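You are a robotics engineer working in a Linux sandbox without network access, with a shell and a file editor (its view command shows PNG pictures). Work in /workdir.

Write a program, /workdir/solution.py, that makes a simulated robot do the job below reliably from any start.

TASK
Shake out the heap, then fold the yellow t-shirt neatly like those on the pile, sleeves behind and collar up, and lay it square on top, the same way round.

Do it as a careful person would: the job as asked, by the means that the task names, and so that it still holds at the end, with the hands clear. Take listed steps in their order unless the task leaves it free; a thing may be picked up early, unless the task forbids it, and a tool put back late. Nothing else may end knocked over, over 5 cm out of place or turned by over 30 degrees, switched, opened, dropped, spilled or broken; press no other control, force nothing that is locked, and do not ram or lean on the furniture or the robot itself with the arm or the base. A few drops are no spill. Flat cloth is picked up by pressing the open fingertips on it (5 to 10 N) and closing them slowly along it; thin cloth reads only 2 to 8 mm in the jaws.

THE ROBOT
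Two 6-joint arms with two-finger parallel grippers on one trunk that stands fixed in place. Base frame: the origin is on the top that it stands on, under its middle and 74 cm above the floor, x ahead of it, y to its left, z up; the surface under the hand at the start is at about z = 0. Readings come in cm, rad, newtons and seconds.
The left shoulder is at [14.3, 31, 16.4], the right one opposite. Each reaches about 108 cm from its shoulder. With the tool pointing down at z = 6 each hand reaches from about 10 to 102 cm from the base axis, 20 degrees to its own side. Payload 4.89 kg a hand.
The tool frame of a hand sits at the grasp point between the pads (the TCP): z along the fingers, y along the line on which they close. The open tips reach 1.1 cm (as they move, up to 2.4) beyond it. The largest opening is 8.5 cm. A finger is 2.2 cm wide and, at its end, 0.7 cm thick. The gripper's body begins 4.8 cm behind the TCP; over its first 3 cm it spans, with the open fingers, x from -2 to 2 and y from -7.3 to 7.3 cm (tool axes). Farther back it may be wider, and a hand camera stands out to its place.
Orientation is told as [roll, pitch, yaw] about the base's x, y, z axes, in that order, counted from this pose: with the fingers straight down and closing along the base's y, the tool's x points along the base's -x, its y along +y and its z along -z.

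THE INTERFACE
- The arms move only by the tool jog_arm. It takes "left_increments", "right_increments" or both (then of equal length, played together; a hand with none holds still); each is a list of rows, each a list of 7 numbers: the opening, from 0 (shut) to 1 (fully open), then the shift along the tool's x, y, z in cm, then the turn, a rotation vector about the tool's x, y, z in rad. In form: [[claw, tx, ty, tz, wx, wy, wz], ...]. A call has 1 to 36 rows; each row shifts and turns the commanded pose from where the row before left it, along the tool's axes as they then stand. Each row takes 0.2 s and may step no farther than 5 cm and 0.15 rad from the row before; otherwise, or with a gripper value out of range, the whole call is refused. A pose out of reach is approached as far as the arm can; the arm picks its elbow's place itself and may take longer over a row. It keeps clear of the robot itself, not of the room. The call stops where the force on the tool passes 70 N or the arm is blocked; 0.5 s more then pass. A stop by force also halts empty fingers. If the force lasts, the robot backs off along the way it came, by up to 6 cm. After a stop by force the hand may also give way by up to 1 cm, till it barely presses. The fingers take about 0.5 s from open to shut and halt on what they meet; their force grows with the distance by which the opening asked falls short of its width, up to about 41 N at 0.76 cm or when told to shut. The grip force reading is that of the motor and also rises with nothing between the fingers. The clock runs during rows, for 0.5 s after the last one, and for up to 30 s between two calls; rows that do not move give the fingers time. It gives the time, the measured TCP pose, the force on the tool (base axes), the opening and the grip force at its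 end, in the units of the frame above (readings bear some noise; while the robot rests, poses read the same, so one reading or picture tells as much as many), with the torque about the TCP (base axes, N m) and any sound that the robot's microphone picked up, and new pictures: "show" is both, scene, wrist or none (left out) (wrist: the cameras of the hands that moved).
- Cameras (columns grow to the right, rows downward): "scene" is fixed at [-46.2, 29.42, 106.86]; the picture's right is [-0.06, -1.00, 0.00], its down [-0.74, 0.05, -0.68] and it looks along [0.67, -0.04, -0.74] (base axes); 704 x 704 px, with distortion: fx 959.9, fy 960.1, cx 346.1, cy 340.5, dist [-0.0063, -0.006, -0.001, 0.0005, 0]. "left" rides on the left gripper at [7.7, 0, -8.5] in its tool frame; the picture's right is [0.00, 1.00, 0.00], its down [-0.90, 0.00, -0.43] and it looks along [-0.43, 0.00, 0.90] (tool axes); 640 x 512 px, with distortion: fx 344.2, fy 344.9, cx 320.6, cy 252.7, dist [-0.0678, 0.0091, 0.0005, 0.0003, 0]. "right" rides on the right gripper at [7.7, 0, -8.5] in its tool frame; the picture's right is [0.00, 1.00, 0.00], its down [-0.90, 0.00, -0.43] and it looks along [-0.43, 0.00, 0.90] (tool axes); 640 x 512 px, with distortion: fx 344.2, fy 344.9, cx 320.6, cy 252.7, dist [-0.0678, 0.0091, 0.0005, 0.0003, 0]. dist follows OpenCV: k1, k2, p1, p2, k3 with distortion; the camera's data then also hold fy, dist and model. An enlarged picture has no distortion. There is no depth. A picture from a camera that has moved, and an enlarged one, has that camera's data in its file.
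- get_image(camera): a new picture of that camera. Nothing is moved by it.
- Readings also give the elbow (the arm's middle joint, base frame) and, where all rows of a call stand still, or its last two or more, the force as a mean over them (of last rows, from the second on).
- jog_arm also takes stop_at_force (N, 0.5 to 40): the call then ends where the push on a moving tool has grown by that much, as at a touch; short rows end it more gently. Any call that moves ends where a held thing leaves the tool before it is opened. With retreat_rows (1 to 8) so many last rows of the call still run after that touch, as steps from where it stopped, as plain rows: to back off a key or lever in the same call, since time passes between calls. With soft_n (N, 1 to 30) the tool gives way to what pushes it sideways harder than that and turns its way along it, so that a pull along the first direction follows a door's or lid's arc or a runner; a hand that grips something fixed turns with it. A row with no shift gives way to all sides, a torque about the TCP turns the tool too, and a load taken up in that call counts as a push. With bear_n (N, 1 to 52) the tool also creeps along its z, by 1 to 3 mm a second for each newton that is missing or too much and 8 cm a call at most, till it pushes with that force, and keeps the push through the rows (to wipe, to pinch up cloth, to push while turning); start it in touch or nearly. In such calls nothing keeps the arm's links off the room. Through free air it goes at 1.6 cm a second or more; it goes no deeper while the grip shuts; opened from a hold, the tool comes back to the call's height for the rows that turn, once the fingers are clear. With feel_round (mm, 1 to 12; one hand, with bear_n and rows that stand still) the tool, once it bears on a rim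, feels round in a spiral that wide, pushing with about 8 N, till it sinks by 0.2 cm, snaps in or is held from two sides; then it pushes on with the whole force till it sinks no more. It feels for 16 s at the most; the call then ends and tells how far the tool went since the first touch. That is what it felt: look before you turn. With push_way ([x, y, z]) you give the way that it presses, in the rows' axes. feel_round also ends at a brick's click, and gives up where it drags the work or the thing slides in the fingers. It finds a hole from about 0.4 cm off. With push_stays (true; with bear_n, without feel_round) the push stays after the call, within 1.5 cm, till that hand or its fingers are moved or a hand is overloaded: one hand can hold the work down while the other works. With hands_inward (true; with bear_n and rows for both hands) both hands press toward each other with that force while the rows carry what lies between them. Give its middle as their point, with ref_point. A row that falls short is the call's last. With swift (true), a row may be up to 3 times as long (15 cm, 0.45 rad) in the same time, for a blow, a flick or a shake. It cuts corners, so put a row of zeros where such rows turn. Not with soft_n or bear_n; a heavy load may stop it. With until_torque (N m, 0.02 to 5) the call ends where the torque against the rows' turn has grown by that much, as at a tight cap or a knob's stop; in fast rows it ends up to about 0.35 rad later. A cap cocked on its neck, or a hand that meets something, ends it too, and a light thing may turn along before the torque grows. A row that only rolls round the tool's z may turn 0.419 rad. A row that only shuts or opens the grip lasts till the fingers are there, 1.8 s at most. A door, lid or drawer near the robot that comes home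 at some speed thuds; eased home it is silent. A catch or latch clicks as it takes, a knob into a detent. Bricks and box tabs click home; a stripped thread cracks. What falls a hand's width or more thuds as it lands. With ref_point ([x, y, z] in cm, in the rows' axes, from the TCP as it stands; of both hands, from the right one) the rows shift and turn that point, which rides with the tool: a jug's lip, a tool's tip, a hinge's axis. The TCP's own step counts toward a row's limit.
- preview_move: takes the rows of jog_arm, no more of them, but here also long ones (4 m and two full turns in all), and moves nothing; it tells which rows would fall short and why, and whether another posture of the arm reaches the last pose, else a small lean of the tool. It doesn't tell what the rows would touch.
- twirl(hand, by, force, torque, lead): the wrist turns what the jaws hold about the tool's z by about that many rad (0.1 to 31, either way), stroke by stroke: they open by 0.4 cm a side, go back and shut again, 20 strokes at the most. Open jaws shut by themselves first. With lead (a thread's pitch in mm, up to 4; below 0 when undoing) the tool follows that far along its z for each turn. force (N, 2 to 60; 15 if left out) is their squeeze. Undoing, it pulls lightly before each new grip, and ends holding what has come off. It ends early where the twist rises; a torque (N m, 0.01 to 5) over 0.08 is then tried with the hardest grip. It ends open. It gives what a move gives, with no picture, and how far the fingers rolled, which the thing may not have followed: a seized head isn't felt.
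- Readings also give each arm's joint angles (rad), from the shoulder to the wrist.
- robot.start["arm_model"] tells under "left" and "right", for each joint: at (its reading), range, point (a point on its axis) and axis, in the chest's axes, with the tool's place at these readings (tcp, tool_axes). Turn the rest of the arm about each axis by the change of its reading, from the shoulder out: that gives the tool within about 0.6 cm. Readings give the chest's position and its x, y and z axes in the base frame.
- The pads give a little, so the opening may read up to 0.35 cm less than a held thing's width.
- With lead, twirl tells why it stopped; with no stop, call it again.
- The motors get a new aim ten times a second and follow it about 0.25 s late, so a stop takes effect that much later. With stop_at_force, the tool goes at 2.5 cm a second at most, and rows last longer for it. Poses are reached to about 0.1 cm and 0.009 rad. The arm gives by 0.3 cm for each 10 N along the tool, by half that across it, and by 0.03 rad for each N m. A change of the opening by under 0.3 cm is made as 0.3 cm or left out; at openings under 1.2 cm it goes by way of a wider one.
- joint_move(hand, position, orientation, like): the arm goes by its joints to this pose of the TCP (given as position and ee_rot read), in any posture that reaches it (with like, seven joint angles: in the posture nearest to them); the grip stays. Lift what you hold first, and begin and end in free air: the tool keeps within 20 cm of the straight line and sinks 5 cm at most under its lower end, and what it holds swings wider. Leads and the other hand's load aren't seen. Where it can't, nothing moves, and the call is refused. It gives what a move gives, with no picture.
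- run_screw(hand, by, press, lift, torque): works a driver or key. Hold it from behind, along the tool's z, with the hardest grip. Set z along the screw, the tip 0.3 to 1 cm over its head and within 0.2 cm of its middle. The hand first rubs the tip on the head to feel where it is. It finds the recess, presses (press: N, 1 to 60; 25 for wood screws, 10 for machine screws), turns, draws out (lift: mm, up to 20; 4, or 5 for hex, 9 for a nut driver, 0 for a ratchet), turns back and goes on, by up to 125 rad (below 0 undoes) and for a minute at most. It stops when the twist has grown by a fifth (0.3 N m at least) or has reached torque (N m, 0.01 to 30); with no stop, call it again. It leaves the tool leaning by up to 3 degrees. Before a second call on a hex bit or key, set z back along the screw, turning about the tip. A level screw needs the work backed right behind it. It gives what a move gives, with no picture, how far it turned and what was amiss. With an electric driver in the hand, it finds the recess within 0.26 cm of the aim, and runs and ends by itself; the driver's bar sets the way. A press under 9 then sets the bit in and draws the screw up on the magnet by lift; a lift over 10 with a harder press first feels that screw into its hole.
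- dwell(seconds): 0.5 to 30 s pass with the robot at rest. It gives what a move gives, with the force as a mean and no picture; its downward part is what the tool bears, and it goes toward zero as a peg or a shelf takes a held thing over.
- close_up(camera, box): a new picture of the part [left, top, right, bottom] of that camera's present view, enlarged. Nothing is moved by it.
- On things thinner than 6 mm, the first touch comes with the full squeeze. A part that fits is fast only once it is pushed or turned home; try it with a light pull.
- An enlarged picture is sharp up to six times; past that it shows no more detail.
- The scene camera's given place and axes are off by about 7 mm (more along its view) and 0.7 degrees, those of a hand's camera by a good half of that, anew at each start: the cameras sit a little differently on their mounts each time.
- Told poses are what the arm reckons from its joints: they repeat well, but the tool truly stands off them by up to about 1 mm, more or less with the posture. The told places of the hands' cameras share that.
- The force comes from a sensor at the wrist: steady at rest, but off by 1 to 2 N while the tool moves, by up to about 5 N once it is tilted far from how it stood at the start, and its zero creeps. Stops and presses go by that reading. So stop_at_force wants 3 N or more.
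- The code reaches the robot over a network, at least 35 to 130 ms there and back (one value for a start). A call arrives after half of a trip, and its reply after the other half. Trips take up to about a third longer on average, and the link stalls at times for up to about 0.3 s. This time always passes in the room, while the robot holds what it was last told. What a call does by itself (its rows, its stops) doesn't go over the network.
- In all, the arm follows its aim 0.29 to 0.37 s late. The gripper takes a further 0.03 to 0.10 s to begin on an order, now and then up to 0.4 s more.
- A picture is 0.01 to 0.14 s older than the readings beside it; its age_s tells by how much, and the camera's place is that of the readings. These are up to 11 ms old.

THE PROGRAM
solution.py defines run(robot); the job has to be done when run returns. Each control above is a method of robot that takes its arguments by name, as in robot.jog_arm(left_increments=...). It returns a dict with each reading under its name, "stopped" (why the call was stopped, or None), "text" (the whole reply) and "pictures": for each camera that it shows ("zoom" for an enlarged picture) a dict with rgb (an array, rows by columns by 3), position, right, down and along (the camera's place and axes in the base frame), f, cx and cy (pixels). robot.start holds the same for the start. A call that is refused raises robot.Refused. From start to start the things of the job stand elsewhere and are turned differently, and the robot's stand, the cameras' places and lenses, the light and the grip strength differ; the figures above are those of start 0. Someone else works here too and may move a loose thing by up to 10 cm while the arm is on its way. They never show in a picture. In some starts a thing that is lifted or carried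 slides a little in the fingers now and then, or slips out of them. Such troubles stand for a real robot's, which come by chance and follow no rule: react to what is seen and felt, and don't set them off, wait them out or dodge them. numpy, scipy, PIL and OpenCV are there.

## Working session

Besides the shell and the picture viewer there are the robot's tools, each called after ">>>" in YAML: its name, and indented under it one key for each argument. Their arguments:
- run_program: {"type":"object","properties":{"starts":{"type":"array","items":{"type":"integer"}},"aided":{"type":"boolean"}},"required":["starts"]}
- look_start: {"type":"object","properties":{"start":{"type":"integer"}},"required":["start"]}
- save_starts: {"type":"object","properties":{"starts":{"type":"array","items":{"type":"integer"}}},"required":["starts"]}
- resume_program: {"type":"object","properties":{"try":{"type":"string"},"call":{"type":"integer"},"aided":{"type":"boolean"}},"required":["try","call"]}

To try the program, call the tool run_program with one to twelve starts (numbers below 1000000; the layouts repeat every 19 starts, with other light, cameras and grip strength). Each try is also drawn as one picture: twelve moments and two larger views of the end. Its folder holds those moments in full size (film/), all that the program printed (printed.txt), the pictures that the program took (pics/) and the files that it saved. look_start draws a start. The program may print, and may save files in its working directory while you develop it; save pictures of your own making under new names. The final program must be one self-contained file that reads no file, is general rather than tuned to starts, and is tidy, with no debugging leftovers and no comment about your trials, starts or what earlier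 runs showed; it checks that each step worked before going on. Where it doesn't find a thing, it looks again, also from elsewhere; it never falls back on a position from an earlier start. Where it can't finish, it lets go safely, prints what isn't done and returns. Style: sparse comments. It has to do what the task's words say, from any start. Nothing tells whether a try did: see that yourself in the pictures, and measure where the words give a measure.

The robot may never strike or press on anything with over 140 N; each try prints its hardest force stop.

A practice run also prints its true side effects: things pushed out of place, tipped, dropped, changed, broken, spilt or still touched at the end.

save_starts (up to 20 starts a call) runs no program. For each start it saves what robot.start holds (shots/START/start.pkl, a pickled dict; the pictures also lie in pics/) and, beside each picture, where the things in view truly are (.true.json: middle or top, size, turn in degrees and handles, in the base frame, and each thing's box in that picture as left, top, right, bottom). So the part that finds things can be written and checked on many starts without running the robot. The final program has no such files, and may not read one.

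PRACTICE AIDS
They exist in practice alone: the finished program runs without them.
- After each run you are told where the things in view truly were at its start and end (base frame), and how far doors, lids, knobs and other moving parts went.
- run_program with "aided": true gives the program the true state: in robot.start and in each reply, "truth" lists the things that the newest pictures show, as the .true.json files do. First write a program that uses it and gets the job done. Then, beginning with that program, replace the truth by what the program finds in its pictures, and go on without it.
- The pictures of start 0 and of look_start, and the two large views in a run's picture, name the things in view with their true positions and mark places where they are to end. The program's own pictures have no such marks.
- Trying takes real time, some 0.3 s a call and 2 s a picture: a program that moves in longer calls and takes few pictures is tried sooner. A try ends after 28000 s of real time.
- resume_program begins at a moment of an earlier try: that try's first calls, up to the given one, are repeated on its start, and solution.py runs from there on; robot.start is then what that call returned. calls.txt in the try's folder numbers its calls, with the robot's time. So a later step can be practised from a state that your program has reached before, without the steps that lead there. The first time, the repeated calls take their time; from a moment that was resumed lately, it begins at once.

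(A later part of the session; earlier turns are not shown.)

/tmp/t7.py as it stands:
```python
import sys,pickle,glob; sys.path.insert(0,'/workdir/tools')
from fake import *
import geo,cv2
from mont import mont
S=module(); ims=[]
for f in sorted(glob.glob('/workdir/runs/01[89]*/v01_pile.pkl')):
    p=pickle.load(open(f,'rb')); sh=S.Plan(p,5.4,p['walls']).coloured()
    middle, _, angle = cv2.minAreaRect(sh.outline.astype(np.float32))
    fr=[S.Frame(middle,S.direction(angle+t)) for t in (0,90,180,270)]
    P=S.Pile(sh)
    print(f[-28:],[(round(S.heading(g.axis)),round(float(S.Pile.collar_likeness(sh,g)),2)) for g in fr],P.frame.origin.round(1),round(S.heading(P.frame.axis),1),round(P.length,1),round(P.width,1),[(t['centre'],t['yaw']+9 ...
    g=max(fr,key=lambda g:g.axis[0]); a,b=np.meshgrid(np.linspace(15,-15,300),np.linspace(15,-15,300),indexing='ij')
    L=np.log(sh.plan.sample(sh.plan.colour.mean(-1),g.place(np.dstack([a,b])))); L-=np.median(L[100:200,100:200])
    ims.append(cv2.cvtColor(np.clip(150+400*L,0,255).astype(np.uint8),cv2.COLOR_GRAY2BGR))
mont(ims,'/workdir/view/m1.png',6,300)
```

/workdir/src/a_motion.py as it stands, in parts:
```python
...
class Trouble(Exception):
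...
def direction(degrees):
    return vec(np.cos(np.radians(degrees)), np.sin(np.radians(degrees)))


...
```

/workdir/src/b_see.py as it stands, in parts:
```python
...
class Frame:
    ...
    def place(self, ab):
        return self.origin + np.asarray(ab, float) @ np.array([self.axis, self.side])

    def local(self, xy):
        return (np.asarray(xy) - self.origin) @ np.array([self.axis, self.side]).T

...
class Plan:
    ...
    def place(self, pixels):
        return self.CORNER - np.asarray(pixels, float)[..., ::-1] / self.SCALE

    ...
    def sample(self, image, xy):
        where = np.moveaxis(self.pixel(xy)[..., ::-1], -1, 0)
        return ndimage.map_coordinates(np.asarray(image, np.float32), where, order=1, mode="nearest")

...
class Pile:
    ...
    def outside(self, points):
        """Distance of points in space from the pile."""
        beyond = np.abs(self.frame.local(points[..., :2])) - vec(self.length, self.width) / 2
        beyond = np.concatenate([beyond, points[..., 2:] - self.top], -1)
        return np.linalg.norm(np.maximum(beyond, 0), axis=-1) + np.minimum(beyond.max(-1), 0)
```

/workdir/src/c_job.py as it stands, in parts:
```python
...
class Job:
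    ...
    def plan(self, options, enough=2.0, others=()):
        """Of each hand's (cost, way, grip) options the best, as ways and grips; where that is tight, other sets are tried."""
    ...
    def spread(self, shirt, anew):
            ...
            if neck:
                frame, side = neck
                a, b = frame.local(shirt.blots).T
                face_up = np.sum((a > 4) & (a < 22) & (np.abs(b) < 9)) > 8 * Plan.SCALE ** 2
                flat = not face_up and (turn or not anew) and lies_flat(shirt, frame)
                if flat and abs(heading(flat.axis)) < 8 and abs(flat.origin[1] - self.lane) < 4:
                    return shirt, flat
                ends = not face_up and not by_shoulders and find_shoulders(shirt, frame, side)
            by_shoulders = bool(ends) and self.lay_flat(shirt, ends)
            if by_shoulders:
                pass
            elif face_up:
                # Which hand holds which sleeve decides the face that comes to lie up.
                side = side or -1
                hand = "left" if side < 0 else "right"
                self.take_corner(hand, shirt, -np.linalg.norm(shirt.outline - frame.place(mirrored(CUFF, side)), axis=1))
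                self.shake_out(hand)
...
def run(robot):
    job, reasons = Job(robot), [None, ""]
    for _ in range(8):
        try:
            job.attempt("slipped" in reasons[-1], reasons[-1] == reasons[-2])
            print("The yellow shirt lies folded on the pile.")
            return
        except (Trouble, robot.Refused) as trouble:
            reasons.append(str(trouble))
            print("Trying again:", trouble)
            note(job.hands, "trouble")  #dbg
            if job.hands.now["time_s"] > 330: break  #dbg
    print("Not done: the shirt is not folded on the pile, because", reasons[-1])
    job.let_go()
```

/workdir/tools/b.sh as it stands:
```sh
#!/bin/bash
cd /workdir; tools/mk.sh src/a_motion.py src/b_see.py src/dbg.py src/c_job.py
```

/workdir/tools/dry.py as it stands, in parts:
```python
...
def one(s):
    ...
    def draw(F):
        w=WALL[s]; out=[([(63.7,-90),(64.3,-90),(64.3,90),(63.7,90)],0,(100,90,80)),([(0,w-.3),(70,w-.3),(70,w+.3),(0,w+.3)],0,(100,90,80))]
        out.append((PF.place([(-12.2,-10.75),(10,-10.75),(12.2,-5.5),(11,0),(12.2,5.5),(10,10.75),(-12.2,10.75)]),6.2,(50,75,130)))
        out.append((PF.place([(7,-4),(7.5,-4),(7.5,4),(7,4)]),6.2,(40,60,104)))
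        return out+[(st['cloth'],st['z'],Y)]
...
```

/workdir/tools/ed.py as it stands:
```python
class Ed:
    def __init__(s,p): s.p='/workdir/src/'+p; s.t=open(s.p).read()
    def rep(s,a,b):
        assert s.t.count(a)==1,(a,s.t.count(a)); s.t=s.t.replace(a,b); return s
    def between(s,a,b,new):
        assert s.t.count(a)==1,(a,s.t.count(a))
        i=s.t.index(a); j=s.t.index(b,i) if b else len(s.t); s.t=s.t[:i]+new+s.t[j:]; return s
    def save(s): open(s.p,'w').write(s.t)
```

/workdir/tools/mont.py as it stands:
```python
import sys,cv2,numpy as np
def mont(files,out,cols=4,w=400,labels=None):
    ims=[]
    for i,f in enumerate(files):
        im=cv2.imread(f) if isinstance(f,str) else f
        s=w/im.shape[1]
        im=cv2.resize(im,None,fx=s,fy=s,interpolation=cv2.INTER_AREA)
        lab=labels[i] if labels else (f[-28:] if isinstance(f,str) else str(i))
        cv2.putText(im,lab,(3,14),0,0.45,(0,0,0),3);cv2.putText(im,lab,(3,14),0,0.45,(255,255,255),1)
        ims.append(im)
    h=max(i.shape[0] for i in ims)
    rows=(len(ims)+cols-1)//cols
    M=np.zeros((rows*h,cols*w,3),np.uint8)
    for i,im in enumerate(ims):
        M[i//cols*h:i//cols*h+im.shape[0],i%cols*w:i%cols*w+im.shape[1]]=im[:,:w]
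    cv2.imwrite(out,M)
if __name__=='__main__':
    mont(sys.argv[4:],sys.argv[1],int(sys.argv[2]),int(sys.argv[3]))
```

View /workdir/view/m1.png

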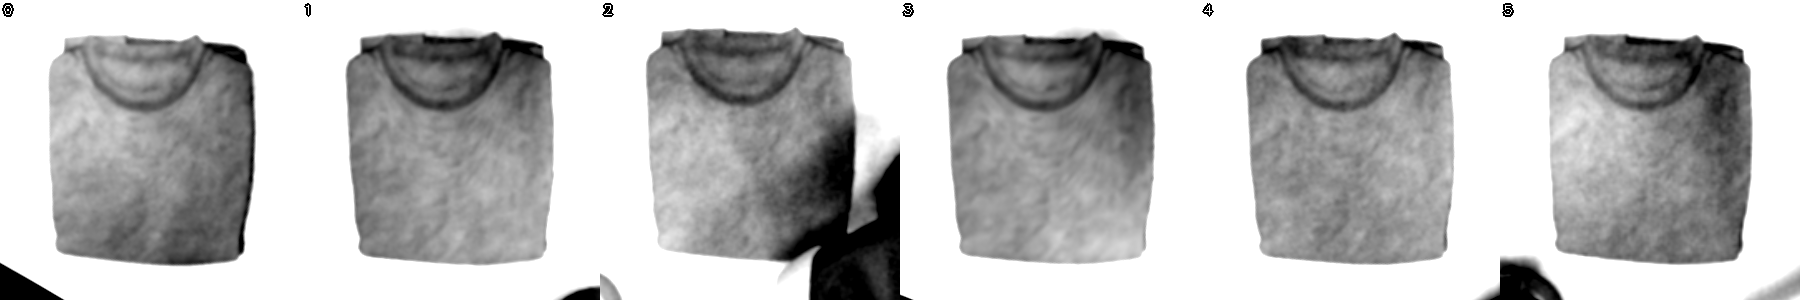

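```bash
cd /workdir; python3 - <<'E'
import sys; sys.path.insert(0,'tools')
from ed import Ed
e=Ed('b_see.py')
e.between('''        """Seams across the middle of this end''',"    def outside(",'''        """How clearly a dark seam runs in an arc at this end."""
        light, front = np.log(shape.plan.colour.mean(-1)), np.percentile(frame.local(shape.outline)[:, 0], 90)
        arc = np.array([direction(degrees) for degrees in range(120, 241, 5)])
        centres = np.array(list(product(front + np.arange(-2, 2, 0.25), np.arange(-1.5, 1.6, 0.5))))[:, None]
        inner, seam, outer = (shape.plan.sample(light, frame.place(centres + radius * arc)) for radius in (5.4, 6.3, 7.2))
        return np.median(np.minimum(inner, outer) - seam, axis=1).max()

''').save()
E
tools/b.sh; sed -i 's/collar_likeness(sh,g)),2)/collar_likeness(sh,g)),3)/' /tmp/t7.py; python3 /tmp/t7.py
python3 - <<'E'
s=open('/workdir/tools/dry.py').read()
s=s.replace("PF.place([(7,-4),(7.5,-4),(7.5,4),(7,4)])","PF.place([(11.5,0)+r*S.direction(a) for r,A in ((6,range(100,261,10)),(6.6,range(260,99,-10))) for a in A])")
open('/workdir/tools/dry.py','w').write(s)
E
python3 tools/dry.py -q 5 14 | cut -c1-150
```

```text
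runs/018_start0/v01_pile.pkl [(31, 0.123), (121, 0.003), (-149, 0.001), (-59, 0.004)] [ 23.  -16.1] 29.9 23.6 21.2 [([22.9, -15.4, 5.2], 31.0)]
uns/018_start11/v01_pile.pkl [(83, 0.016), (173, 0.0), (-97, 0.003), (-7, 0.123)] [ 30.5 -27.8] -6.0 23.8 21.3 [([30.9, -27.8, 5.2], -6.0)]
uns/018_start17/v01_pile.pkl [(81, 0.001), (171, -0.003), (-99, 0.006), (-9, 0.122)] [ 15.6 -21.5] -9.1 24.0 21.5 [([15.7, -21.4, 5.2], -9.0)]
uns/018_start18/v01_pile.pkl [(23, 0.122), (113, 0.009), (-157, 0.0), (-67, -0.001)] [ 25.4 -21.4] 23.7 23.7 21.2 [([25.6, -21.0, 5.2], 24.0)]
runs/018_start3/v01_pile.pkl [(66, 0.011), (156, 0.0), (-114, 0.002), (-24, 0.128)] [ 28.4 -20.5] -23.1 23.7 21.3 [([28.7, -20.3, 5.2], -23.0)]
runs/018_start6/v01_pile.pkl [(0, 0.11), (90, 0.004), (180, 0.002), (-90, -0.002)] [ 17.9 -14.3] -1.1 23.5 21.1 [([18.9, -14.4, 5.2], -1.0)]
===== 5
@0 survey walls [64.  65.3]
@0 survey pile [ 25.9 -28. ] -14.9 [25.3 22.5  6.7]
@82 fold_side     choose: room 0.5 cost 4.6
@122 stack pile [ 26. -28.] -14.9 [25.4 22.5  6.7]
@142 check_stack The yellow shirt lies folded on the pile.
@142 check_stack time 145 cpu 9
===== 14
@0 survey walls [64.  55.5]
@0 survey pile [ 14.8 -19.7] -5.9 [25.4 22.6  6.6]
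@79 fold_side     choose: room 0.3 cost 6.5
@79 fold_side     choose: room 0.5 cost 6.9
@79 fold_side   tight travel 0.6 (0.6, 'arms', 'box-cam', 9)
@79 fold_side   tight 0.4 (0.4, 'right', 'rail', 'box', 2)
@79 fold_side   tight 0.4 (0.4, 'right', 'rail', 'box', 3)
@79 fold_side   tight 0.4 (0.4, 'right', 'rail', 'box', 0)
@120 stack pile [ 14.8 -19.7] -5.9 [25.4 22.6  6.6]
@139 check_stack The yellow shirt lies folded on the pile.
@139 check_stack time 142 cpu 9
```

```bash
cd /workdir; python3 - <<'E'
import sys; sys.path.insert(0,'tools')
from ed import Ed
e=Ed('c_job.py')
e.rep("""            by_shoulders = bool(ends)""","""            if H.now["time_s"] > 250: raise Trouble("enough")  #dbg
            by_shoulders = bool(ends)""").rep('["time_s"] > 330','["time_s"] > 200').save()
E
tools/b.sh
```

```text
(no output)
```

>>> run_program:
  starts: [3,11,17,14,2,7]
  aided: true

```text
start 3: the program ran to its end; ended at 321 s after 123 calls; force stops 1, the hardest at 75 N; side effects: none; picture: runs/019_start3/film.png
truly, at the start (base frame, cm): yellow t-shirt middle [29.4, 35.9, 3.5], its own corners (two of the hem, then the upper outer ends) [[21.8, 33.0, 0.2], [28.1, 37.8, 0.1], [34.9, 27.5, 0.1], [20.9, 40.1, 0.3]], the middle of its top edge [40.0, 34.8, 0.2], 17% lying open; folded blue t-shirt middle [28.7, -20.3, 5.2], turned -113.0 degrees; folded red t-shirt middle [28.6, -21.0, 3.1], turned -112.0 degrees; folded grey t-shirt middle [29.3, -20.5, 1.0], turned -115.0 degrees
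truly, at the end (base frame, cm): yellow t-shirt middle [33.3, 20.0, 0.9], its own corners (two of the hem, then the upper outer ends) [[56.5, 20.1, 2.2], [58.2, 16.9, 2.5], [23.6, 21.2, 1.8], [19.9, 17.4, 2.5]], the middle of its top edge [12.4, 21.0, 0.2], 42% lying open; folded blue t-shirt middle [28.7, -20.3, 5.2], turned -113.0 degrees; folded grey t-shirt middle [29.3, -20.5, 1.0], turned -115.0 degrees; folded red t-shirt middle [28.6, -21.0, 3.1], turned -112.0 degrees
'tips', 2)
stopped: stopped in row 8 (right hand): the force on the tool changed by as much as was asked; the commanded pose now lies on the row's line, as far along as t
[2362|214] taut l[44.3, 34.2, 49.5] F[-0.9, -3.2, -0.2] w0.39 r[44.1, -15.5, 49.9] F[0.4, 3.4, 0.8] w0.69
    choose: room 1.8 cost 0.5
[2421|220] across l[54.4, 37.0, 3.6] F[-1.3, -2.0, 1.6] w0.39 r[54.4, -11.8, 3.6] F[-0.1, 2.6, 2.2] w0.64
  v10_look area 1072
    truth H [[38.9, 6.8, 0.2], [55.8, -8.0, 2.7]] S [[22.3, 5.7, 0.3], [55.1, 37.0, 0.1]] N [36.2, 29.9, 0.2] open 0.62 top 3.8
    neck fits [0.37, 0.78, 0.23]
    flat? sides 6.68 hem [30.  44.9] sleeves -26.2 21.1 [36.  29.7] -50.5
    choose: room 2.1 cost 0.6
[2544|239] pinched l[50.4, 33.7, 2.9] F[-1.0, -0.3, 7.2] w0.76 r[28.6, 16.5, 2.7] F[0.7, -0.2, 7.2] w0.32
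[2693|252] flat l[21.0, 35.1, 2.8] F[0.3, -1.8, 2.5] w0.39 r[21.0, 7.6, 2.8] F[-0.6, 0.5, -0.1] w0.32
  v11_look area 1527
    truth H [[56.3, 38.5, 0.2], [58.3, 5.8, 1.5]] S [[22.4, -3.3, 0.1], [18.8, 41.8, 0.1]] N [13.2, 21.5, 0.2] open 0.86 top 3.2
    neck fits [0.32, 1.02, 0.93]
    flat? sides 0.44 hem [43.7 45.7] sleeves -24.5 22.4 [13.  20.6] 0.0
    choose: room 1.2 cost 3.5
    left [26.1 -1.3] [0. 0. 0.] [0. 0. 0.]
    right [55.   5.2] [ -0. -15.  20.] [-33.  -1.  25.]
[2826|274] pinched l[26.1, 0.8, 2.7] F[0.9, -1.6, 7.7] w0.37 r[54.7, 7.2, 2.9] F[-0.7, -0.9, 8.5] w0.28
  v12_look area 1172
    truth H [[56.3, 38.5, 0.2], [58.1, 19.0, 1.6]] S [[23.9, 23.5, 3.6], [18.8, 41.8, 0.1]] N [12.8, 21.2, 0.2] open 0.67 top 3.6
    side -1 edge [7.9 8.9 9.4] hem 47.0
    choose: room 1.0 cost 3.1
    left [19.6 41.8] [ 0. 30. -1.] [39. 24. 18.]
    right [54.9 36.2] [ -0. -15.  19.] [ 36. -24.   7.]
  tight 0.9 (0.9, 'left', 'own', 'cam', 2)
[2938|296] pinched l[20.2, 39.9, 2.8] F[0.0, 0.8, 10.6] w0.69 r[54.6, 34.1, 2.8] F[1.5, 2.8, 8.8] w0.32
  tight 0.3 (0.3, 'left', 'own', 'cam', 0)
  v13_look area 730
    truth H [[56.4, 20.9, 3.3], [58.1, 16.6, 2.5]] S [[23.5, 21.1, 1.7], [19.8, 17.3, 2.5]] N [12.4, 21.0, 0.2] open 0.43 top 3.9
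    side 1 edge [4.3 7.7 8.4] hem 46.7
    choose: room 1.7 cost 6.2
[3117|317] pinched l[56.7, 22.8, 2.7] F[-2.7, 2.1, 10.5] w0.32 r[56.4, 13.1, 2.9] F[-1.1, 0.0, 10.7] w0.44
    choose: room -0.5 cost 6.3
Trying again: the arms cannot reach there
[3117|317] trouble l[56.7, 22.8, 2.7] F[-2.7, 2.1, 10.5] w0.32 r[56.4, 13.1, 2.9] F[-1.1, 0.0, 10.7] w0.44
Not done: the shirt is not folded on the pile, because the arms cannot reach there

start 11: the program ran to its end; ended at 190 s after 82 calls; force stops 0; side effects: none; picture: runs/019_start11/film.png
truly, at the start (base frame, cm): yellow t-shirt middle [23.6, 17.2, 3.5], its own corners (two of the hem, then the upper outer ends) [[15.8, 19.3, 0.2], [23.6, 19.5, 0.1], [23.1, 7.2, 0.1], [19.2, 25.6, 0.3]], the middle of its top edge [31.5, 10.2, 0.2], 18% lying open; folded blue t-shirt middle [30.9, -27.8, 5.2], turned -96.0 degrees; folded red t-shirt middle [31.1, -28.9, 3.1], turned -95.0 degrees; folded grey t-shirt middle [31.7, -28.6, 1.0], turned -98.0 degrees
truly, at the end (base frame, cm): yellow t-shirt middle [29.6, -28.1, 7.8], its own corners (two of the hem, then the upper outer ends) [[41.5, -25.8, 6.7], [39.0, -34.1, 6.9], [30.9, -30.3, 7.6], [33.9, -34.1, 7.8]], the middle of its top edge [42.1, -29.8, 6.4], 26% lying open; folded blue t-shirt middle [30.9, -27.8, 5.2], turned -96.0 degrees; folded red t-shirt middle [31.1, -28.9, 3.1], turned -95.0 degrees; folded grey t-shirt middle [31.7, -28.6, 1.0], turned -98.0 degrees
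] [ 0.  0. -4.]
    right [54.8 -0.5] [  0. -21.  36.] [-26.   3.  40.]
[1363|108] pinched l[24.4, -0.3, 2.7] F[-0.9, -2.1, 7.7] w0.29 r[54.5, 1.4, 2.8] F[0.3, -2.0, 8.3] w0.32
  v07_look area 1144
    truth H [[59.0, 32.6, 1.3], [58.0, 13.7, 1.8]] S [[24.5, 17.2, 4.7], [22.9, 42.6, 0.8]] N [15.4, 18.9, 0.2] open 0.67 top 4.7
    side -1 edge [7.9 8.9 9.6] hem 45.8
    choose: room 1.0 cost 2.6
    left [23.9 41.1] [ 0. 15. -5.] [18. 14.  0.]
    right [56.3 31.2] [  0. -21.  -5.] [ 37. -17. -17.]
[1506|124] pinched l[24.2, 39.1, 2.7] F[-0.5, -0.2, 11.4] w0.36 r[55.7, 29.4, 2.8] F[-1.7, 2.6, 7.8] w0.32
  tight 0.4 (0.4, 'left', 'own', 'cam', 0)
  v08_look area 718
    truth H [[57.4, 15.6, 2.4], [57.8, 12.4, 1.9]] S [[24.5, 15.2, 2.4], [20.6, 12.9, 3.8]] N [15.3, 18.9, 0.2] open 0.43 top 5.0
    side 1 edge [5.6 7.9 8.6] hem 45.4
    choose: room 1.9 cost 5.6
[1806|149] pinched l[57.6, 18.8, 2.7] F[-4.1, 1.3, 17.1] w0.44 r[56.6, 8.3, 2.8] F[-1.3, -1.8, 12.1] w0.36
    choose: room 0.6 cost 4.6
  tight 0.6 (0.6, 'arms', 'palm-palm', 2)
[1879|154] over l[19.9, 21.9, 6.4] F[-0.9, -1.3, 0.9] w0.4 r[17.6, 11.6, 6.5] F[0.1, 0.0, 1.7] w0.36
  v09_look area 362
    truth H [[10.3, 19.9, 0.2], [11.3, 16.1, 1.5]] S [[24.1, 15.4, 2.0], [20.1, 12.4, 1.7]] N [15.1, 19.2, 0.2] open 0.23 top 6.1
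    packet a [-3.5 19.6] b [-8.9  8.3] hem-nose 24.6
    choose: room 10.8 cost 0.0
  v10_pile area 437
    truth H [[10.3, 19.9, 0.2], [11.3, 16.1, 1.5]] S [[24.1, 15.4, 2.0], [20.1, 12.4, 1.7]] N [15.1, 19.2, 0.2] open 0.23 top 6.1
pile [ 30.5 -27.8] -6.2 [23.7 21.2  6.5]
    choose: room 2.7 cost 1.8
    place [array([ -7., -16., -95.]), array([35.,  4., 85.])]
[2069|171] pinched l[32.3, 24.0, 3.4] F[-1.9, 0.1, 9.6] w0.4 r[31.1, 9.6, 3.4] F[0.8, -1.4, 9.4] w0.76
    truth H [[44.4, -24.9, 4.2], [45.0, -33.1, 5.2]] S [[45.4, -31.0, 15.0], [45.1, -34.1, 11.0]] N [49.6, -28.9, 4.2] open 0.09 top 28.7 box [[41.3, -36.8, 10.1], [46.1, -38.0, 14.5], [50.6, -21.3, 9.6], [43.0, -20.5, 7.8]]
[2327|182] placed l[21.9, -19.1, 12.0] F[-0.6, -0.9, 0.1] w0.32 r[21.4, -34.0, 11.6] F[0.6, -1.3, -0.1] w0.68
    choose: room 10.8 cost 0.0
  v11_end area 440
    truth H [[41.5, -25.8, 6.7], [39.0, -34.1, 6.9]] S [[30.9, -30.3, 7.6], [33.9, -34.1, 7.8]] N [42.1, -29.8, 6.4] open 0.26 top 10.6 box [[17.7, -35.6, 8.4], [38.4, -39.0, 7.7], [41.5, -20.4, 6.4], [21.7, -16.7, 9.0]]
    edges off (rear, right / front, left) [[-0.8, 0.8], [-0.5, -0.5]] fill 0.93
The yellow shirt lies folded on the pile.

start 17: the program ran to its end; ended at 266 s after 104 calls; force stops 0; side effects: none; picture: runs/019_start17/film.png
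truly, at the start (base frame, cm): yellow t-shirt middle [31.5, 23.7, 3.5], its own corners (two of the hem, then the upper outer ends) [[23.6, 22.3, 0.2], [30.6, 25.8, 0.1], [35.3, 14.4, 0.1], [24.0, 29.5, 0.3]], the middle of its top edge [41.7, 20.6, 0.2], 17% lying open; folded blue t-shirt middle [15.7, -21.4, 5.2], turned -99.0 degrees
truly, at the end (base frame, cm): yellow t-shirt middle [48.6, 7.4, 0.6], its own corners (two of the hem, then the upper outer ends) [[55.7, 38.2, 0.8], [38.8, 13.8, 0.9], [56.2, -15.8, 1.1], [27.9, 17.2, 1.2]], the middle of its top edge [40.1, -8.4, 0.2], 57% lying open; folded blue t-shirt middle [15.7, -21.4, 5.2], turned -99.0 degrees; folded red t-shirt middle [15.8, -22.7, 3.1], turned -98.0 degrees; folded grey t-shirt middle [16.4, -22.4, 1.0], turned -100.0 degrees
, 19.0, 0.2] open 0.85 top 3.2
    neck fits [0.74, 0.5, 0.86]
    flat? sides 3.68 hem [32.9 37.2] sleeves -27.7 18.4 [40.6 38.7] -85.2
    pairs [([[58.9, 39.5], [21.5, -1.8]], np.float64(55.7)), ([[58.9, 39.5], [25.8, -2.9]], np.float64(53.8)), ([[58.9, 39.5], [14.9, 14.1]], np.float64(50.8))]
    choose: room 2.8 cost 1.7
[2302|188] pinched l[57.0, 37.3, 2.7] F[-3.6, -0.5, 7.6] w0.28 r[23.1, 0.2, 2.7] F[0.6, -0.1, 7.9] w0.68
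  tight 0.9 (0.9, 'left', 'rail', 'palm', 1)
[2370|195] taut l[44.0, 34.1, 49.7] F[1.3, -5.0, -1.4] w0.24 r[44.0, -20.8, 50.0] F[-0.4, 4.6, -0.5] w0.64
    choose: room 3.8 cost 0.0
[2421|200] across l[53.9, 37.2, 3.6] F[0.4, -3.8, 1.4] w0.24 r[54.0, -17.1, 3.6] F[-0.5, 4.1, 1.5] w0.64
  v09_look area 1026
    truth H [[55.5, 38.5, 0.4], [39.8, 14.1, 1.0]] S [[57.3, -18.1, 1.1], [27.0, 18.7, 1.0]] N [38.5, -6.5, 0.2] open 0.6 top 2.4
    neck fits [0.28, 0.32, 0.84]
    flat? sides 6.26 hem [30.1 40.6] sleeves -23.7 25.5 [37.3 -7. ] 45.7
    choose: room 3.1 cost 1.2
[2507|214] pinched l[31.4, 6.6, 2.6] F[1.8, -1.0, 6.9] w0.32 r[50.7, -13.5, 2.7] F[-0.6, 1.0, 6.7] w0.24
[2635|227] flat l[20.8, 32.2, 2.8] F[0.8, 0.3, -2.0] w0.32 r[21.0, 4.7, 2.9] F[0.4, -2.0, -1.7] w0.24
  v10_look area 1516
    truth H [[58.4, 40.8, 0.5], [59.3, 8.7, 1.2]] S [[24.0, 0.5, 0.1], [24.0, 42.3, 0.8]] N [16.2, 17.8, 0.2] open 0.85 top 3.2
    neck fits [0.33, 0.96, 0.77]
    flat? sides 0.35 hem [43.9 46.1] sleeves -19.9 23.2 [15.  17.6] 8.3
    pairs [([[57.8, 41.1], [20.9, -0.8]], np.float64(55.8)), ([[57.8, 41.1], [18.4, 4.3]], np.float64(53.9)), ([[57.8, 41.1], [17.5, 7.2]], np.float64(52.7)), ([[57.8, 41.1], [15.3, 12.3]], np.float64(51.4))]
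    choose: room 2.8 cost 1.8
[2786|249] pinched l[56.1, 38.7, 2.7] F[-3.1, -0.8, 8.0] w0.24 r[22.4, 1.4, 2.8] F[1.3, -0.5, 8.0] w0.72
[2831|256] taut l[43.9, 33.9, 49.6] F[1.7, -4.5, -0.4] w0.2 r[43.8, -20.8, 50.0] F[0.1, 4.3, -0.5] w0.44
    choose: room 3.8 cost 0.0
[2874|262] across l[53.9, 37.3, 3.6] F[-0.4, -3.7, 2.6] w0.2 r[54.0, -16.7, 3.6] F[-0.7, 3.7, 1.7] w0.4
  v11_look area 988
    truth H [[55.7, 38.2, 0.8], [38.8, 13.8, 0.9]] S [[56.2, -15.8, 1.1], [27.9, 17.2, 1.2]] N [40.1, -8.4, 0.2] open 0.57 top 3.1
    neck fits [0.21, 0.26, 0.7]
    flat? sides 6.38 hem [30.1 41.6] sleeves -21.3 25.9 [38.9 -9. ] 48.3
Trying again: enough
[2896|266] trouble l[42.0, 17.5, 49.9] F[0.2, -0.1, -0.9] w8.52 r[37.9, -22.0, 38.0] F[0.3, -0.3, -0.6] w4.24
Not done: the shirt is not folded on the pile, because enough

start 14: the program ran to its end; ended at 257 s after 107 calls; force stops 0; side effects: none; picture: runs/019_start14/film.png
truly, at the start (base frame, cm): yellow t-shirt middle [30.5, 26.7, 3.5], its own corners (two of the hem, then the upper outer ends) [[22.4, 27.7, 0.2], [30.2, 29.0, 0.1], [31.4, 16.7, 0.1], [24.9, 34.4, 0.3]], the middle of its top edge [39.3, 20.8, 0.2], 17% lying open; folded blue t-shirt middle [14.9, -19.7, 5.2], turned -96.0 degrees; folded red t-shirt middle [15.0, -20.8, 3.1], turned -95.0 degrees
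truly, at the end (base frame, cm): yellow t-shirt middle [48.6, 12.6, 0.8], its own corners (two of the hem, then the upper outer ends) [[36.4, 4.8, 0.2], [55.3, -17.5, 0.2], [28.6, 4.2, 0.6], [57.8, 36.1, 0.7]], the middle of its top edge [41.7, 28.8, 0.2], 51% lying open; folded blue t-shirt middle [14.9, -19.7, 5.2], turned -96.0 degrees; folded red t-shirt middle [15.0, -20.8, 3.1], turned -95.0 degrees; folded grey t-shirt middle [15.6, -20.4, 1.0], turned -97.0 degrees
rist_torque: [-0.13, 0.07, 0.1]
left_width: 4.29
left_finger_force: 0.0
left_joint angles: [0.208, -0.192, 0.0, 2.36, 1.606, 1.843, -0.403]
left_elbow: [-2.11, 43.0, 58.09]
right_po
fell short 2.4 time_s: 193.9
left_position: [25.89, 30.58, 12.94]
left_ee_rot: [0.011, 0.562, -0.651]
left_force: [1.3, 0.7, 0.5]
left_wrist_torque: [-0.13, 0.1, 0.11]
left_width: 4.29
left_finger_force: 0.1
left_joint angles: [0.192, -0.227, 0.0, 2.318, 1.581, 1.82, -0.398]
left_elbow: [-3.48, 43.11, 57.79]
left 
Trying again: an arm was held up
[2198|197] trouble l[34.2, 27.8, 24.2] F[0.3, 0.6, 0.0] w8.51 r[44.6, -9.0, 24.1] F[0.2, -0.1, -0.5] w4.25
  v09_look area 1408
    truth H [[58.0, 32.9, 1.1], [58.7, -1.5, 0.9]] S [[20.2, -1.0, 0.2], [20.8, 30.9, 3.2]] N [15.5, 19.4, 0.2] open 0.8 top 3.3
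    neck fits [0.38, 0.52, 0.96]
    flat? sides 0.44 hem [42.4 44.8] sleeves -20.5 17.5 [14.3 19.8] -4.9
    choose: room 1.7 cost 2.9
[2332|211] pinched l[19.4, 34.0, 2.9] F[2.6, 1.6, 8.0] w0.78 r[20.0, 5.7, 2.6] F[0.9, 0.7, 4.8] w0.67
[2464|224] flat l[21.0, 32.9, 2.8] F[-0.1, -0.6, 2.5] w0.44 r[21.0, 5.4, 2.8] F[1.6, 1.1, 0.2] w0.33
  v10_look area 1322
    truth H [[56.0, 31.6, 0.7], [55.4, -3.0, 0.8]] S [[18.0, 0.0, 0.1], [22.4, 31.1, 3.9]] N [15.9, 18.8, 0.2] open 0.75 top 4.6
    neck fits [0.62, 0.82, 0.95]
    pairs [([[17.3, 34.4], [54.8, -2.1]], np.float64(52.3)), ([[14.9, 29.1], [54.8, -2.1]], np.float64(50.7)), ([[55.8, 31.1], [18.8, -1.2]], np.float64(49.1)), ([[55.8, 31.1], [17.4, 3.1]], np.float64(47.5))]
    choose: room 3.4 cost 2.6
[2561|238] pinched l[18.7, 31.5, 3.0] F[3.7, 2.2, 10.3] w0.55 r[52.8, -0.0, 2.9] F[0.0, 0.9, 8.1] w0.37
stopped: stopped in row 9 (right hand): the force on the tool changed by as much as was asked; the commanded pose now lies on the row's line, as far along as t
[2654|246] taut l[44.0, 34.0, 49.6] F[-0.3, -4.2, 0.0] w0.52 r[44.0, -19.4, 49.9] F[0.0, 3.4, -0.6] w0.33
    choose: room 4.0 cost 0.0
[2719|252] across l[53.7, 36.9, 3.6] F[0.4, -3.1, 1.5] w0.52 r[53.7, -15.5, 3.6] F[-1.1, 3.2, 0.9] w0.33
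  v11_look area 878
    truth H [[36.4, 4.8, 0.2], [55.3, -17.5, 0.2]] S [[28.6, 4.2, 0.6], [57.8, 36.1, 0.7]] N [41.7, 28.8, 0.2] open 0.51 top 3.9
    neck fits [0.2, 0.67, 0.27]
    flat? sides 7.61 hem [30.1 40.4] sleeves -25.2 18.9 [40.9 29.9] -53.6
Trying again: enough
[2748|257] trouble l[42.0, 17.9, 49.9] F[0.4, 0.8, 0.3] w8.51 r[38.1, -21.9, 38.1] F[0.5, 0.0, -0.5] w4.25
Not done: the shirt is not folded on the pile, because enough

start 2: the program ran to its end; ended at 193 s after 85 calls; force stops 0; side effects: none; picture: runs/019_start2/film.png
truly, at the start (base frame, cm): yellow t-shirt middle [31.6, 47.7, 3.5], its own corners (two of the hem, then the upper outer ends) [[23.6, 47.1, 0.2], [30.9, 49.9, 0.1], [34.5, 38.2, 0.1], [24.7, 54.2, 0.3]], the middle of its top edge [41.5, 43.8, 0.2], 17% lying open; folded blue t-shirt middle [22.6, -14.1, 5.2], turned -117.0 degrees; folded red t-shirt middle [22.5, -14.6, 3.1], turned -116.0 degrees; folded grey t-shirt middle [23.2, -14.1, 1.0], turned -118.0 degrees
truly, at the end (base frame, cm): yellow t-shirt middle [21.8, -13.8, 7.7], its own corners (two of the hem, then the upper outer ends) [[35.8, -11.9, 7.7], [26.9, -26.0, 6.8], [26.1, -17.5, 6.8], [27.5, -5.8, 8.4]], the middle of its top edge [33.3, -18.3, 6.4], 29% lying open; folded blue t-shirt middle [22.6, -14.1, 5.2], turned -117.0 degrees; folded red t-shirt middle [22.5, -14.6, 3.1], turned -116.0 degrees; folded grey t-shirt middle [23.2, -14.1, 1.0], turned -118.0 degrees
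.  0. -5.] [ 0.  0. -5.]
    right [55.8  5.3] [ -0. -27.  15.] [-33. -11.  27.]
[1363|124] pinched l[23.7, 7.9, 2.8] F[0.3, -3.0, 7.6] w0.36 r[55.6, 7.4, 2.8] F[-2.1, -0.8, 7.7] w0.33
  v07_look area 1150
    truth H [[60.0, 38.2, 0.2], [58.3, 22.2, 1.4]] S [[22.8, 24.0, 2.5], [22.3, 41.7, 0.1]] N [15.0, 25.1, 0.2] open 0.65 top 4.3
    side -1 edge [7.6 9.  9.3] hem 47.0
    choose: room 0.7 cost 2.8
    choose: room -1.5 cost 8.9
    left [31.4 42.8] [ 0.  0. -4.] [35. -0. -4.]
    right [56.6 37.8] [  0. -21.  16.] [ 38. -28.  -0.]
  tight 0.8 (0.9, 'left', 'joint/reach', 0)
[1500|141] pinched l[31.3, 40.8, 2.6] F[-1.0, -0.1, 12.2] w0.49 r[56.3, 35.7, 2.8] F[1.7, 2.7, 9.3] w0.33
  v08_look area 775
    truth H [[58.6, 22.2, 2.7], [58.7, 19.7, 1.7]] S [[23.3, 24.2, 3.4], [27.6, 31.4, 2.7]] N [14.9, 25.0, 0.2] open 0.45 top 4.8
    side 1 edge [ 5.6  8.1 10.4] hem 46.6
    choose: room 2.2 cost 5.1
[1664|158] pinched l[58.5, 25.5, 2.9] F[-2.3, -1.1, 10.2] w0.26 r[57.8, 14.4, 2.8] F[-2.0, -1.5, 9.7] w0.23
    choose: room 1.1 cost 4.5
[1732|162] over l[20.7, 28.0, 6.3] F[2.0, -0.4, -0.2] w0.26 r[18.9, 17.0, 6.5] F[0.0, 0.1, 0.0] w0.23
  v09_look area 379
    truth H [[17.0, 25.0, 4.1], [16.2, 23.2, 4.6]] S [[22.4, 24.1, 2.1], [27.8, 31.3, 2.6]] N [15.0, 25.1, 0.2] open 0.23 top 5.9
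    packet a [ 0.4 21.2] b [-10.2   9.6] hem-nose 24.9
    choose: room 11.1 cost 0.0
  v10_pile area 437
    truth H [[17.0, 25.0, 4.1], [16.2, 23.2, 4.6]] S [[22.4, 24.1, 2.1], [27.8, 31.3, 2.6]] N [15.0, 25.1, 0.2] open 0.23 top 5.9
pile [ 22.  -14.2] -27.1 [23.6 21.2  6.4]
    choose: room 2.1 cost 0.6
    place [array([  -7.,  -17., -116.]), array([ 0.,  0., 63.])]
[1847|176] pinched l[32.8, 30.5, 3.4] F[2.4, 1.1, 8.6] w0.49 r[31.8, 16.2, 3.3] F[-0.1, -1.5, 9.1] w0.49
    truth H [[38.8, -14.9, 3.3], [32.1, -26.8, 4.8]] S [[35.4, -22.0, 10.5], [39.9, -12.4, 14.8]] N [40.5, -21.5, 4.4] open 0.11 top 28.4 box [[27.2, -26.2, 6.6], [36.5, -30.0, 7.3], [45.5, -14.7, 7.4], [40.2, -11.2, 10.9]]
[2024|186] placed l[17.1, -3.2, 11.7] F[1.3, -0.7, -0.4] w0.43 r[9.8, -16.5, 12.0] F[0.7, 0.0, 0.2] w0.49
    choose: room 11.1 cost 0.0
  v11_end area 484
    truth H [[35.8, -11.9, 7.7], [26.9, -26.0, 6.8]] S [[26.1, -17.5, 6.8], [27.5, -5.8, 8.4]] N [33.3, -18.3, 6.4] open 0.29 top 10.3 box [[7.5, -18.4, 7.4], [25.5, -27.6, 7.6], [36.3, -9.0, 7.5], [16.6, -1.1, 7.4]]
    edges off (rear, right / front, left) [[-0.3, -0.6], [0.3, 0.7]] fill 0.89
The yellow shirt lies folded on the pile.

start 7: the program ran to its end; ended at 313 s after 128 calls; force stops 0; side effects: paint tee is still touched; picture: runs/019_start7/film.png
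truly, at the start (base frame, cm): yellow t-shirt middle [28.8, 20.2, 3.5], its own corners (two of the hem, then the upper outer ends) [[20.9, 22.0, 0.2], [28.7, 22.5, 0.1], [28.6, 10.1, 0.1], [24.1, 28.4, 0.3]], the middle of its top edge [36.9, 13.4, 0.2], 17% lying open
truly, at the end (base frame, cm): yellow t-shirt middle [14.0, -22.4, 7.6], its own corners (two of the hem, then the upper outer ends) [[25.9, -17.4, 6.4], [24.0, -27.9, 7.7], [16.2, -24.1, 8.2], [17.5, -26.4, 7.1]], the middle of its top edge [25.6, -26.6, 6.7], 26% lying open; folded blue t-shirt middle [15.0, -21.4, 5.2], turned -97.0 degrees; folded red t-shirt middle [15.2, -22.5, 3.1], turned -96.0 degrees; folded grey t-shirt middle [15.8, -22.2, 1.0], turned -98.0 degrees
m 1.5 cost 2.6
    left [24.  -0.5] [ 0.  0. -4.] [ 0.  0. -4.]
    right [55.2  0.2] [  0. -21.  16.] [-33.  -6.  24.]
[2713|236] pinched l[24.1, 1.6, 2.8] F[0.0, -2.3, 8.3] w0.68 r[54.8, 2.1, 2.8] F[0.6, -2.3, 8.4] w0.35
  v11_look area 1111
    truth H [[58.4, 31.9, 1.2], [58.8, 12.0, 3.5]] S [[23.6, 17.9, 2.2], [22.5, 41.2, 0.1]] N [14.3, 18.7, 0.2] open 0.65 top 3.8
    side -1 edge [6.3 7.7 7.9] hem 46.8
    choose: room 1.5 cost 3.0
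    left [25.  39.8] [ 0. 15. -5.] [18. 14. -0.]
    right [56.6 31.1] [ -0. -21.  -5.] [ 37. -17. -17.]
[2828|256] pinched l[25.2, 37.9, 2.7] F[0.2, 0.9, 10.3] w0.35 r[56.2, 29.3, 2.8] F[0.8, 1.7, 8.5] w0.35
  v12_look area 717
    truth H [[56.9, 15.9, 1.9], [58.6, 10.0, 2.6]] S [[23.2, 16.9, 1.3], [21.5, 16.0, 3.9]] N [14.0, 18.3, 0.2] open 0.42 top 4.0
    side 1 edge [6.4 8.6 8.9] hem 46.6
    choose: room 1.7 cost 6.6
[2968|276] pinched l[58.2, 19.7, 2.7] F[-3.2, -0.4, 11.4] w0.4 r[57.4, 10.3, 2.9] F[-1.3, -2.2, 12.0] w0.35
    choose: room -0.1 cost 5.8
  tight -0.0 (-0.0, 'arms', 'palm-palm', 6)
[3030|280] over l[20.6, 22.4, 6.3] F[0.7, -0.4, 1.3] w0.4 r[18.3, 13.7, 6.3] F[0.9, -0.2, -0.2] w0.33
  v13_look area 337
    truth H [[12.1, 19.3, 1.2], [18.3, 13.9, 5.9]] S [[23.3, 16.8, 1.1], [20.7, 15.7, 1.7]] N [14.0, 18.2, 0.2] open 0.22 top 6.8
    packet a [-0.9 21.5] b [-7.5  8.7] hem-nose 24.1
    choose: room 4.7 cost 0.0
  v14_pile area 439
    truth H [[12.1, 19.3, 1.2], [18.3, 13.9, 5.9]] S [[23.3, 16.8, 1.1], [20.7, 15.7, 1.7]] N [14.0, 18.2, 0.2] open 0.22 top 6.8
pile [ 14.6 -21.7] -7.5 [23.7 21.4  6.3]
    choose: room 2.6 cost 2.3
    place [array([-18.,  -2., -97.]), array([-49.,  10.,  78.])]
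[3133|294] pinched l[33.4, 25.0, 3.2] F[-1.3, 0.6, 8.8] w0.24 r[32.2, 10.6, 3.5] F[1.6, -1.2, 9.1] w0.77
    truth H [[30.1, -19.1, 3.9], [27.6, -28.6, 5.2]] S [[30.2, -26.5, 14.4], [28.0, -27.3, 12.7]] N [30.8, -27.7, 4.7] open 0.08 top 28.4 box [[22.5, -31.0, 7.0], [29.2, -32.7, 16.0], [32.1, -15.5, 22.0], [27.0, -15.1, 9.8]]
[3302|304] placed l[6.6, -12.8, 11.8] F[0.3, -0.4, 0.6] w0.2 r[2.3, -26.6, 11.1] F[0.5, 0.0, -0.3] w0.64
    choose: room 4.7 cost 0.0
  v15_end area 421
    truth H [[25.9, -17.4, 6.4], [24.0, -27.9, 7.7]] S [[16.2, -24.1, 8.2], [17.5, -26.4, 7.1]] N [25.6, -26.6, 6.7] open 0.26 top 10.0 box [[2.2, -28.7, 7.7], [23.4, -33.6, 7.8], [27.8, -16.6, 6.0], [5.0, -11.5, 8.0]]
    edges off (rear, right / front, left) [[0.3, -0.3], [0.7, -1.1]] fill 0.84
The yellow shirt lies folded on the pile.
```

```bash
cd /workdir; cat > tools/lg.sh <<'E'
#!/bin/bash
for d in "$@"; do echo "== $d"; grep -v "choose\|truth\|^left_\|^right_\|^left $\|^right\|^rig\|^left$\|  v[0-9][0-9]_pile\|_heap" runs/$d/printed.txt | sed 's/np.float64//g; s/array//g; s/ F\[/F[/g; s/, /,/g' | cut -c1-${W:-150}; done
E
chmod +x tools/lg.sh; python3 tools/mont.py view/m1.png 6 320 $(ls runs/019_start3/v*.png | sed -n 3,14p) $(ls runs/019_start17/v*.png | sed -n 3,11p) ; python3 tools/mont.py view/m2.png 6 320 $(ls runs/019_start14/v*.png | sed -n 3,11p) $(ls runs/019_start7/v*.png | sed -n 3,13p); tools/lg.sh 019_start3 | head -50;
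```

```text
== 019_start3
walls [65.  64.8]
pile [ 28.4 -20.5] -23.1 [23.7 21.2  6.4]
    pairs []
[144|14] top l[30.4,34.2,9.5]F[0.4,0.5,0.5] w0.64 r[37.9,-22.0,38.0]F[0.2,-0.3,0.0] w4.23
[391|26] laid l[51.1,-16.0,3.7]F[0.2,2.5,7.4] w0.6 r[37.9,-22.0,38.0]F[0.4,0.0,0.2] w4.23
  v03_line area 476
[517|39] pinched l[40.9,8.1,2.7]F[-0.1,-0.9,7.7] w0.37 r[37.9,-22.0,38.0]F[0.3,0.2,0.1] w4.23
    length 26.1
[639|50] laid l[47.0,37.1,3.5]F[0.5,-0.7,0.4] w0.37 r[37.9,-22.0,38.0]F[0.4,-0.3,0.3] w4.23
  v04_line area 607
[819|64] pinched l[47.0,37.0,3.5]F[0.5,-0.6,0.1] w0.37 r[41.3,-7.0,2.8]F[-1.7,-0.1,8.7] w0.71
    length 44.5
stopped: stopped in row 11 (right hand): the force on the tool changed by as much as was asked; the commanded pose now lies on the row's line,as far a
[902|72] taut l[44.1,33.9,50.0]F[0.3,-2.6,-0.1] w0.37 r[43.9,-19.2,49.9]F[0.4,2.9,0.3] w0.64
[977|78] across l[54.4,37.0,3.5]F[0.3,-2.3,-0.1] w0.37 r[54.5,-15.0,3.5]F[0.3,2.4,2.0] w0.64
  v05_look area 801
    neck fits [0.41,0.8,0.44]
    flat? sides 8.33 hem None sleeves -24.3 30.0 [38.2  9.8] -13.1
[1167|96] pinched l[46.7,22.0,2.7]F[0.0,-1.3,5.7] w0.28 r[40.0,-6.0,2.7]F[1.3,0.3,7.5] w0.69
[1345|109] flat l[21.0,35.0,2.8]F[-0.4,-0.9,0.8] w0.28 r[21.0,7.6,2.8]F[-0.2,0.3,-0.6] w0.28
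  v06_look area 1396
    neck fits [0.45,0.48,0.63]
    flat? sides 0.74 hem [42.2 43.7] sleeves -24.9 19.6 [16.9 30.7] -17.3
    pairs [([[63.1,32.3],[19.4,3.8]],(52.1)),([[63.1,32.3],[18.4,10.1]],(49.9))]
  tight 0.5 (0.5,'left','rail','box',2)
[1437|122] pinched l[60.6,31.1,2.8]F[-0.5,3.3,10.1] w0.37 r[21.0,5.8,2.7]F[-1.4,0.1,8.1] w0.39
  tight -0.8 (-0.8,'left','rail','tips',2)
stopped: stopped in row 6 (left hand): the force on the tool passed its limit at 75 N (the readings are from after the stop); the commanded pose is no
Trying again: a hand ran into something
[1466|124] trouble l[59.0,31.0,14.3]F[-1.8,0.8,-1.2] w0.32 r[21.1,5.8,17.4]F[0.8,0.5,0.7] w0.39
  v07_look area 798
    neck fits [0.39,1.08,1.07]
    flat? sides 11.13 hem None sleeves -24.3 20.3 [27.6 15.3] 38.9
[1706|146] pinched l[24.7,29.0,2.8]F[0.5,-3.0,9.0] w0.32 r[41.0,7.0,3.1]F[2.0,0.8,7.0] w0.23
[1895|158] flat l[20.9,35.1,2.8]F[0.0,-1.4,0.9] w0.28 r[21.0,7.5,2.8]F[0.2,0.5,-0.7] w0.21
  v08_look area 1512
    neck fits [0.27,0.72,0.85]
    flat? sides 0.39 hem [43.3 45.1] sleeves -23.5 20.9 [15.6 22.4] -1.2
    left [23.4 -0.3] [ 0.  0. 19.] [ 0.  0. 19.]
    right [57.  6.] [  0. -21.  -1.] [-37. -17.  11.]
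[2054|179] pinched l[23.6,1.6,2.6]F[-0.2,-0.6,7.9] w0.39 r[56.6,8.2,2.9]F[-0.1,-1.3,7.8] w0.39
  tight 1.0 (1.0,'left','joint/reach',0)
  tight 0.1 (0.1,'left','own','cam',4)
fell short 7.9 time_s: 183.7
left han
fell short 7.9 time_s: 184.7
left ha
Trying again: an arm was held up
[2116|185] trouble l[24.0,27.4,4.6]F[0.2,0.2,0.2] w2.6 r[56.5,21.7,3.6]F[0.7,-0.5,0.0] w2.55
```

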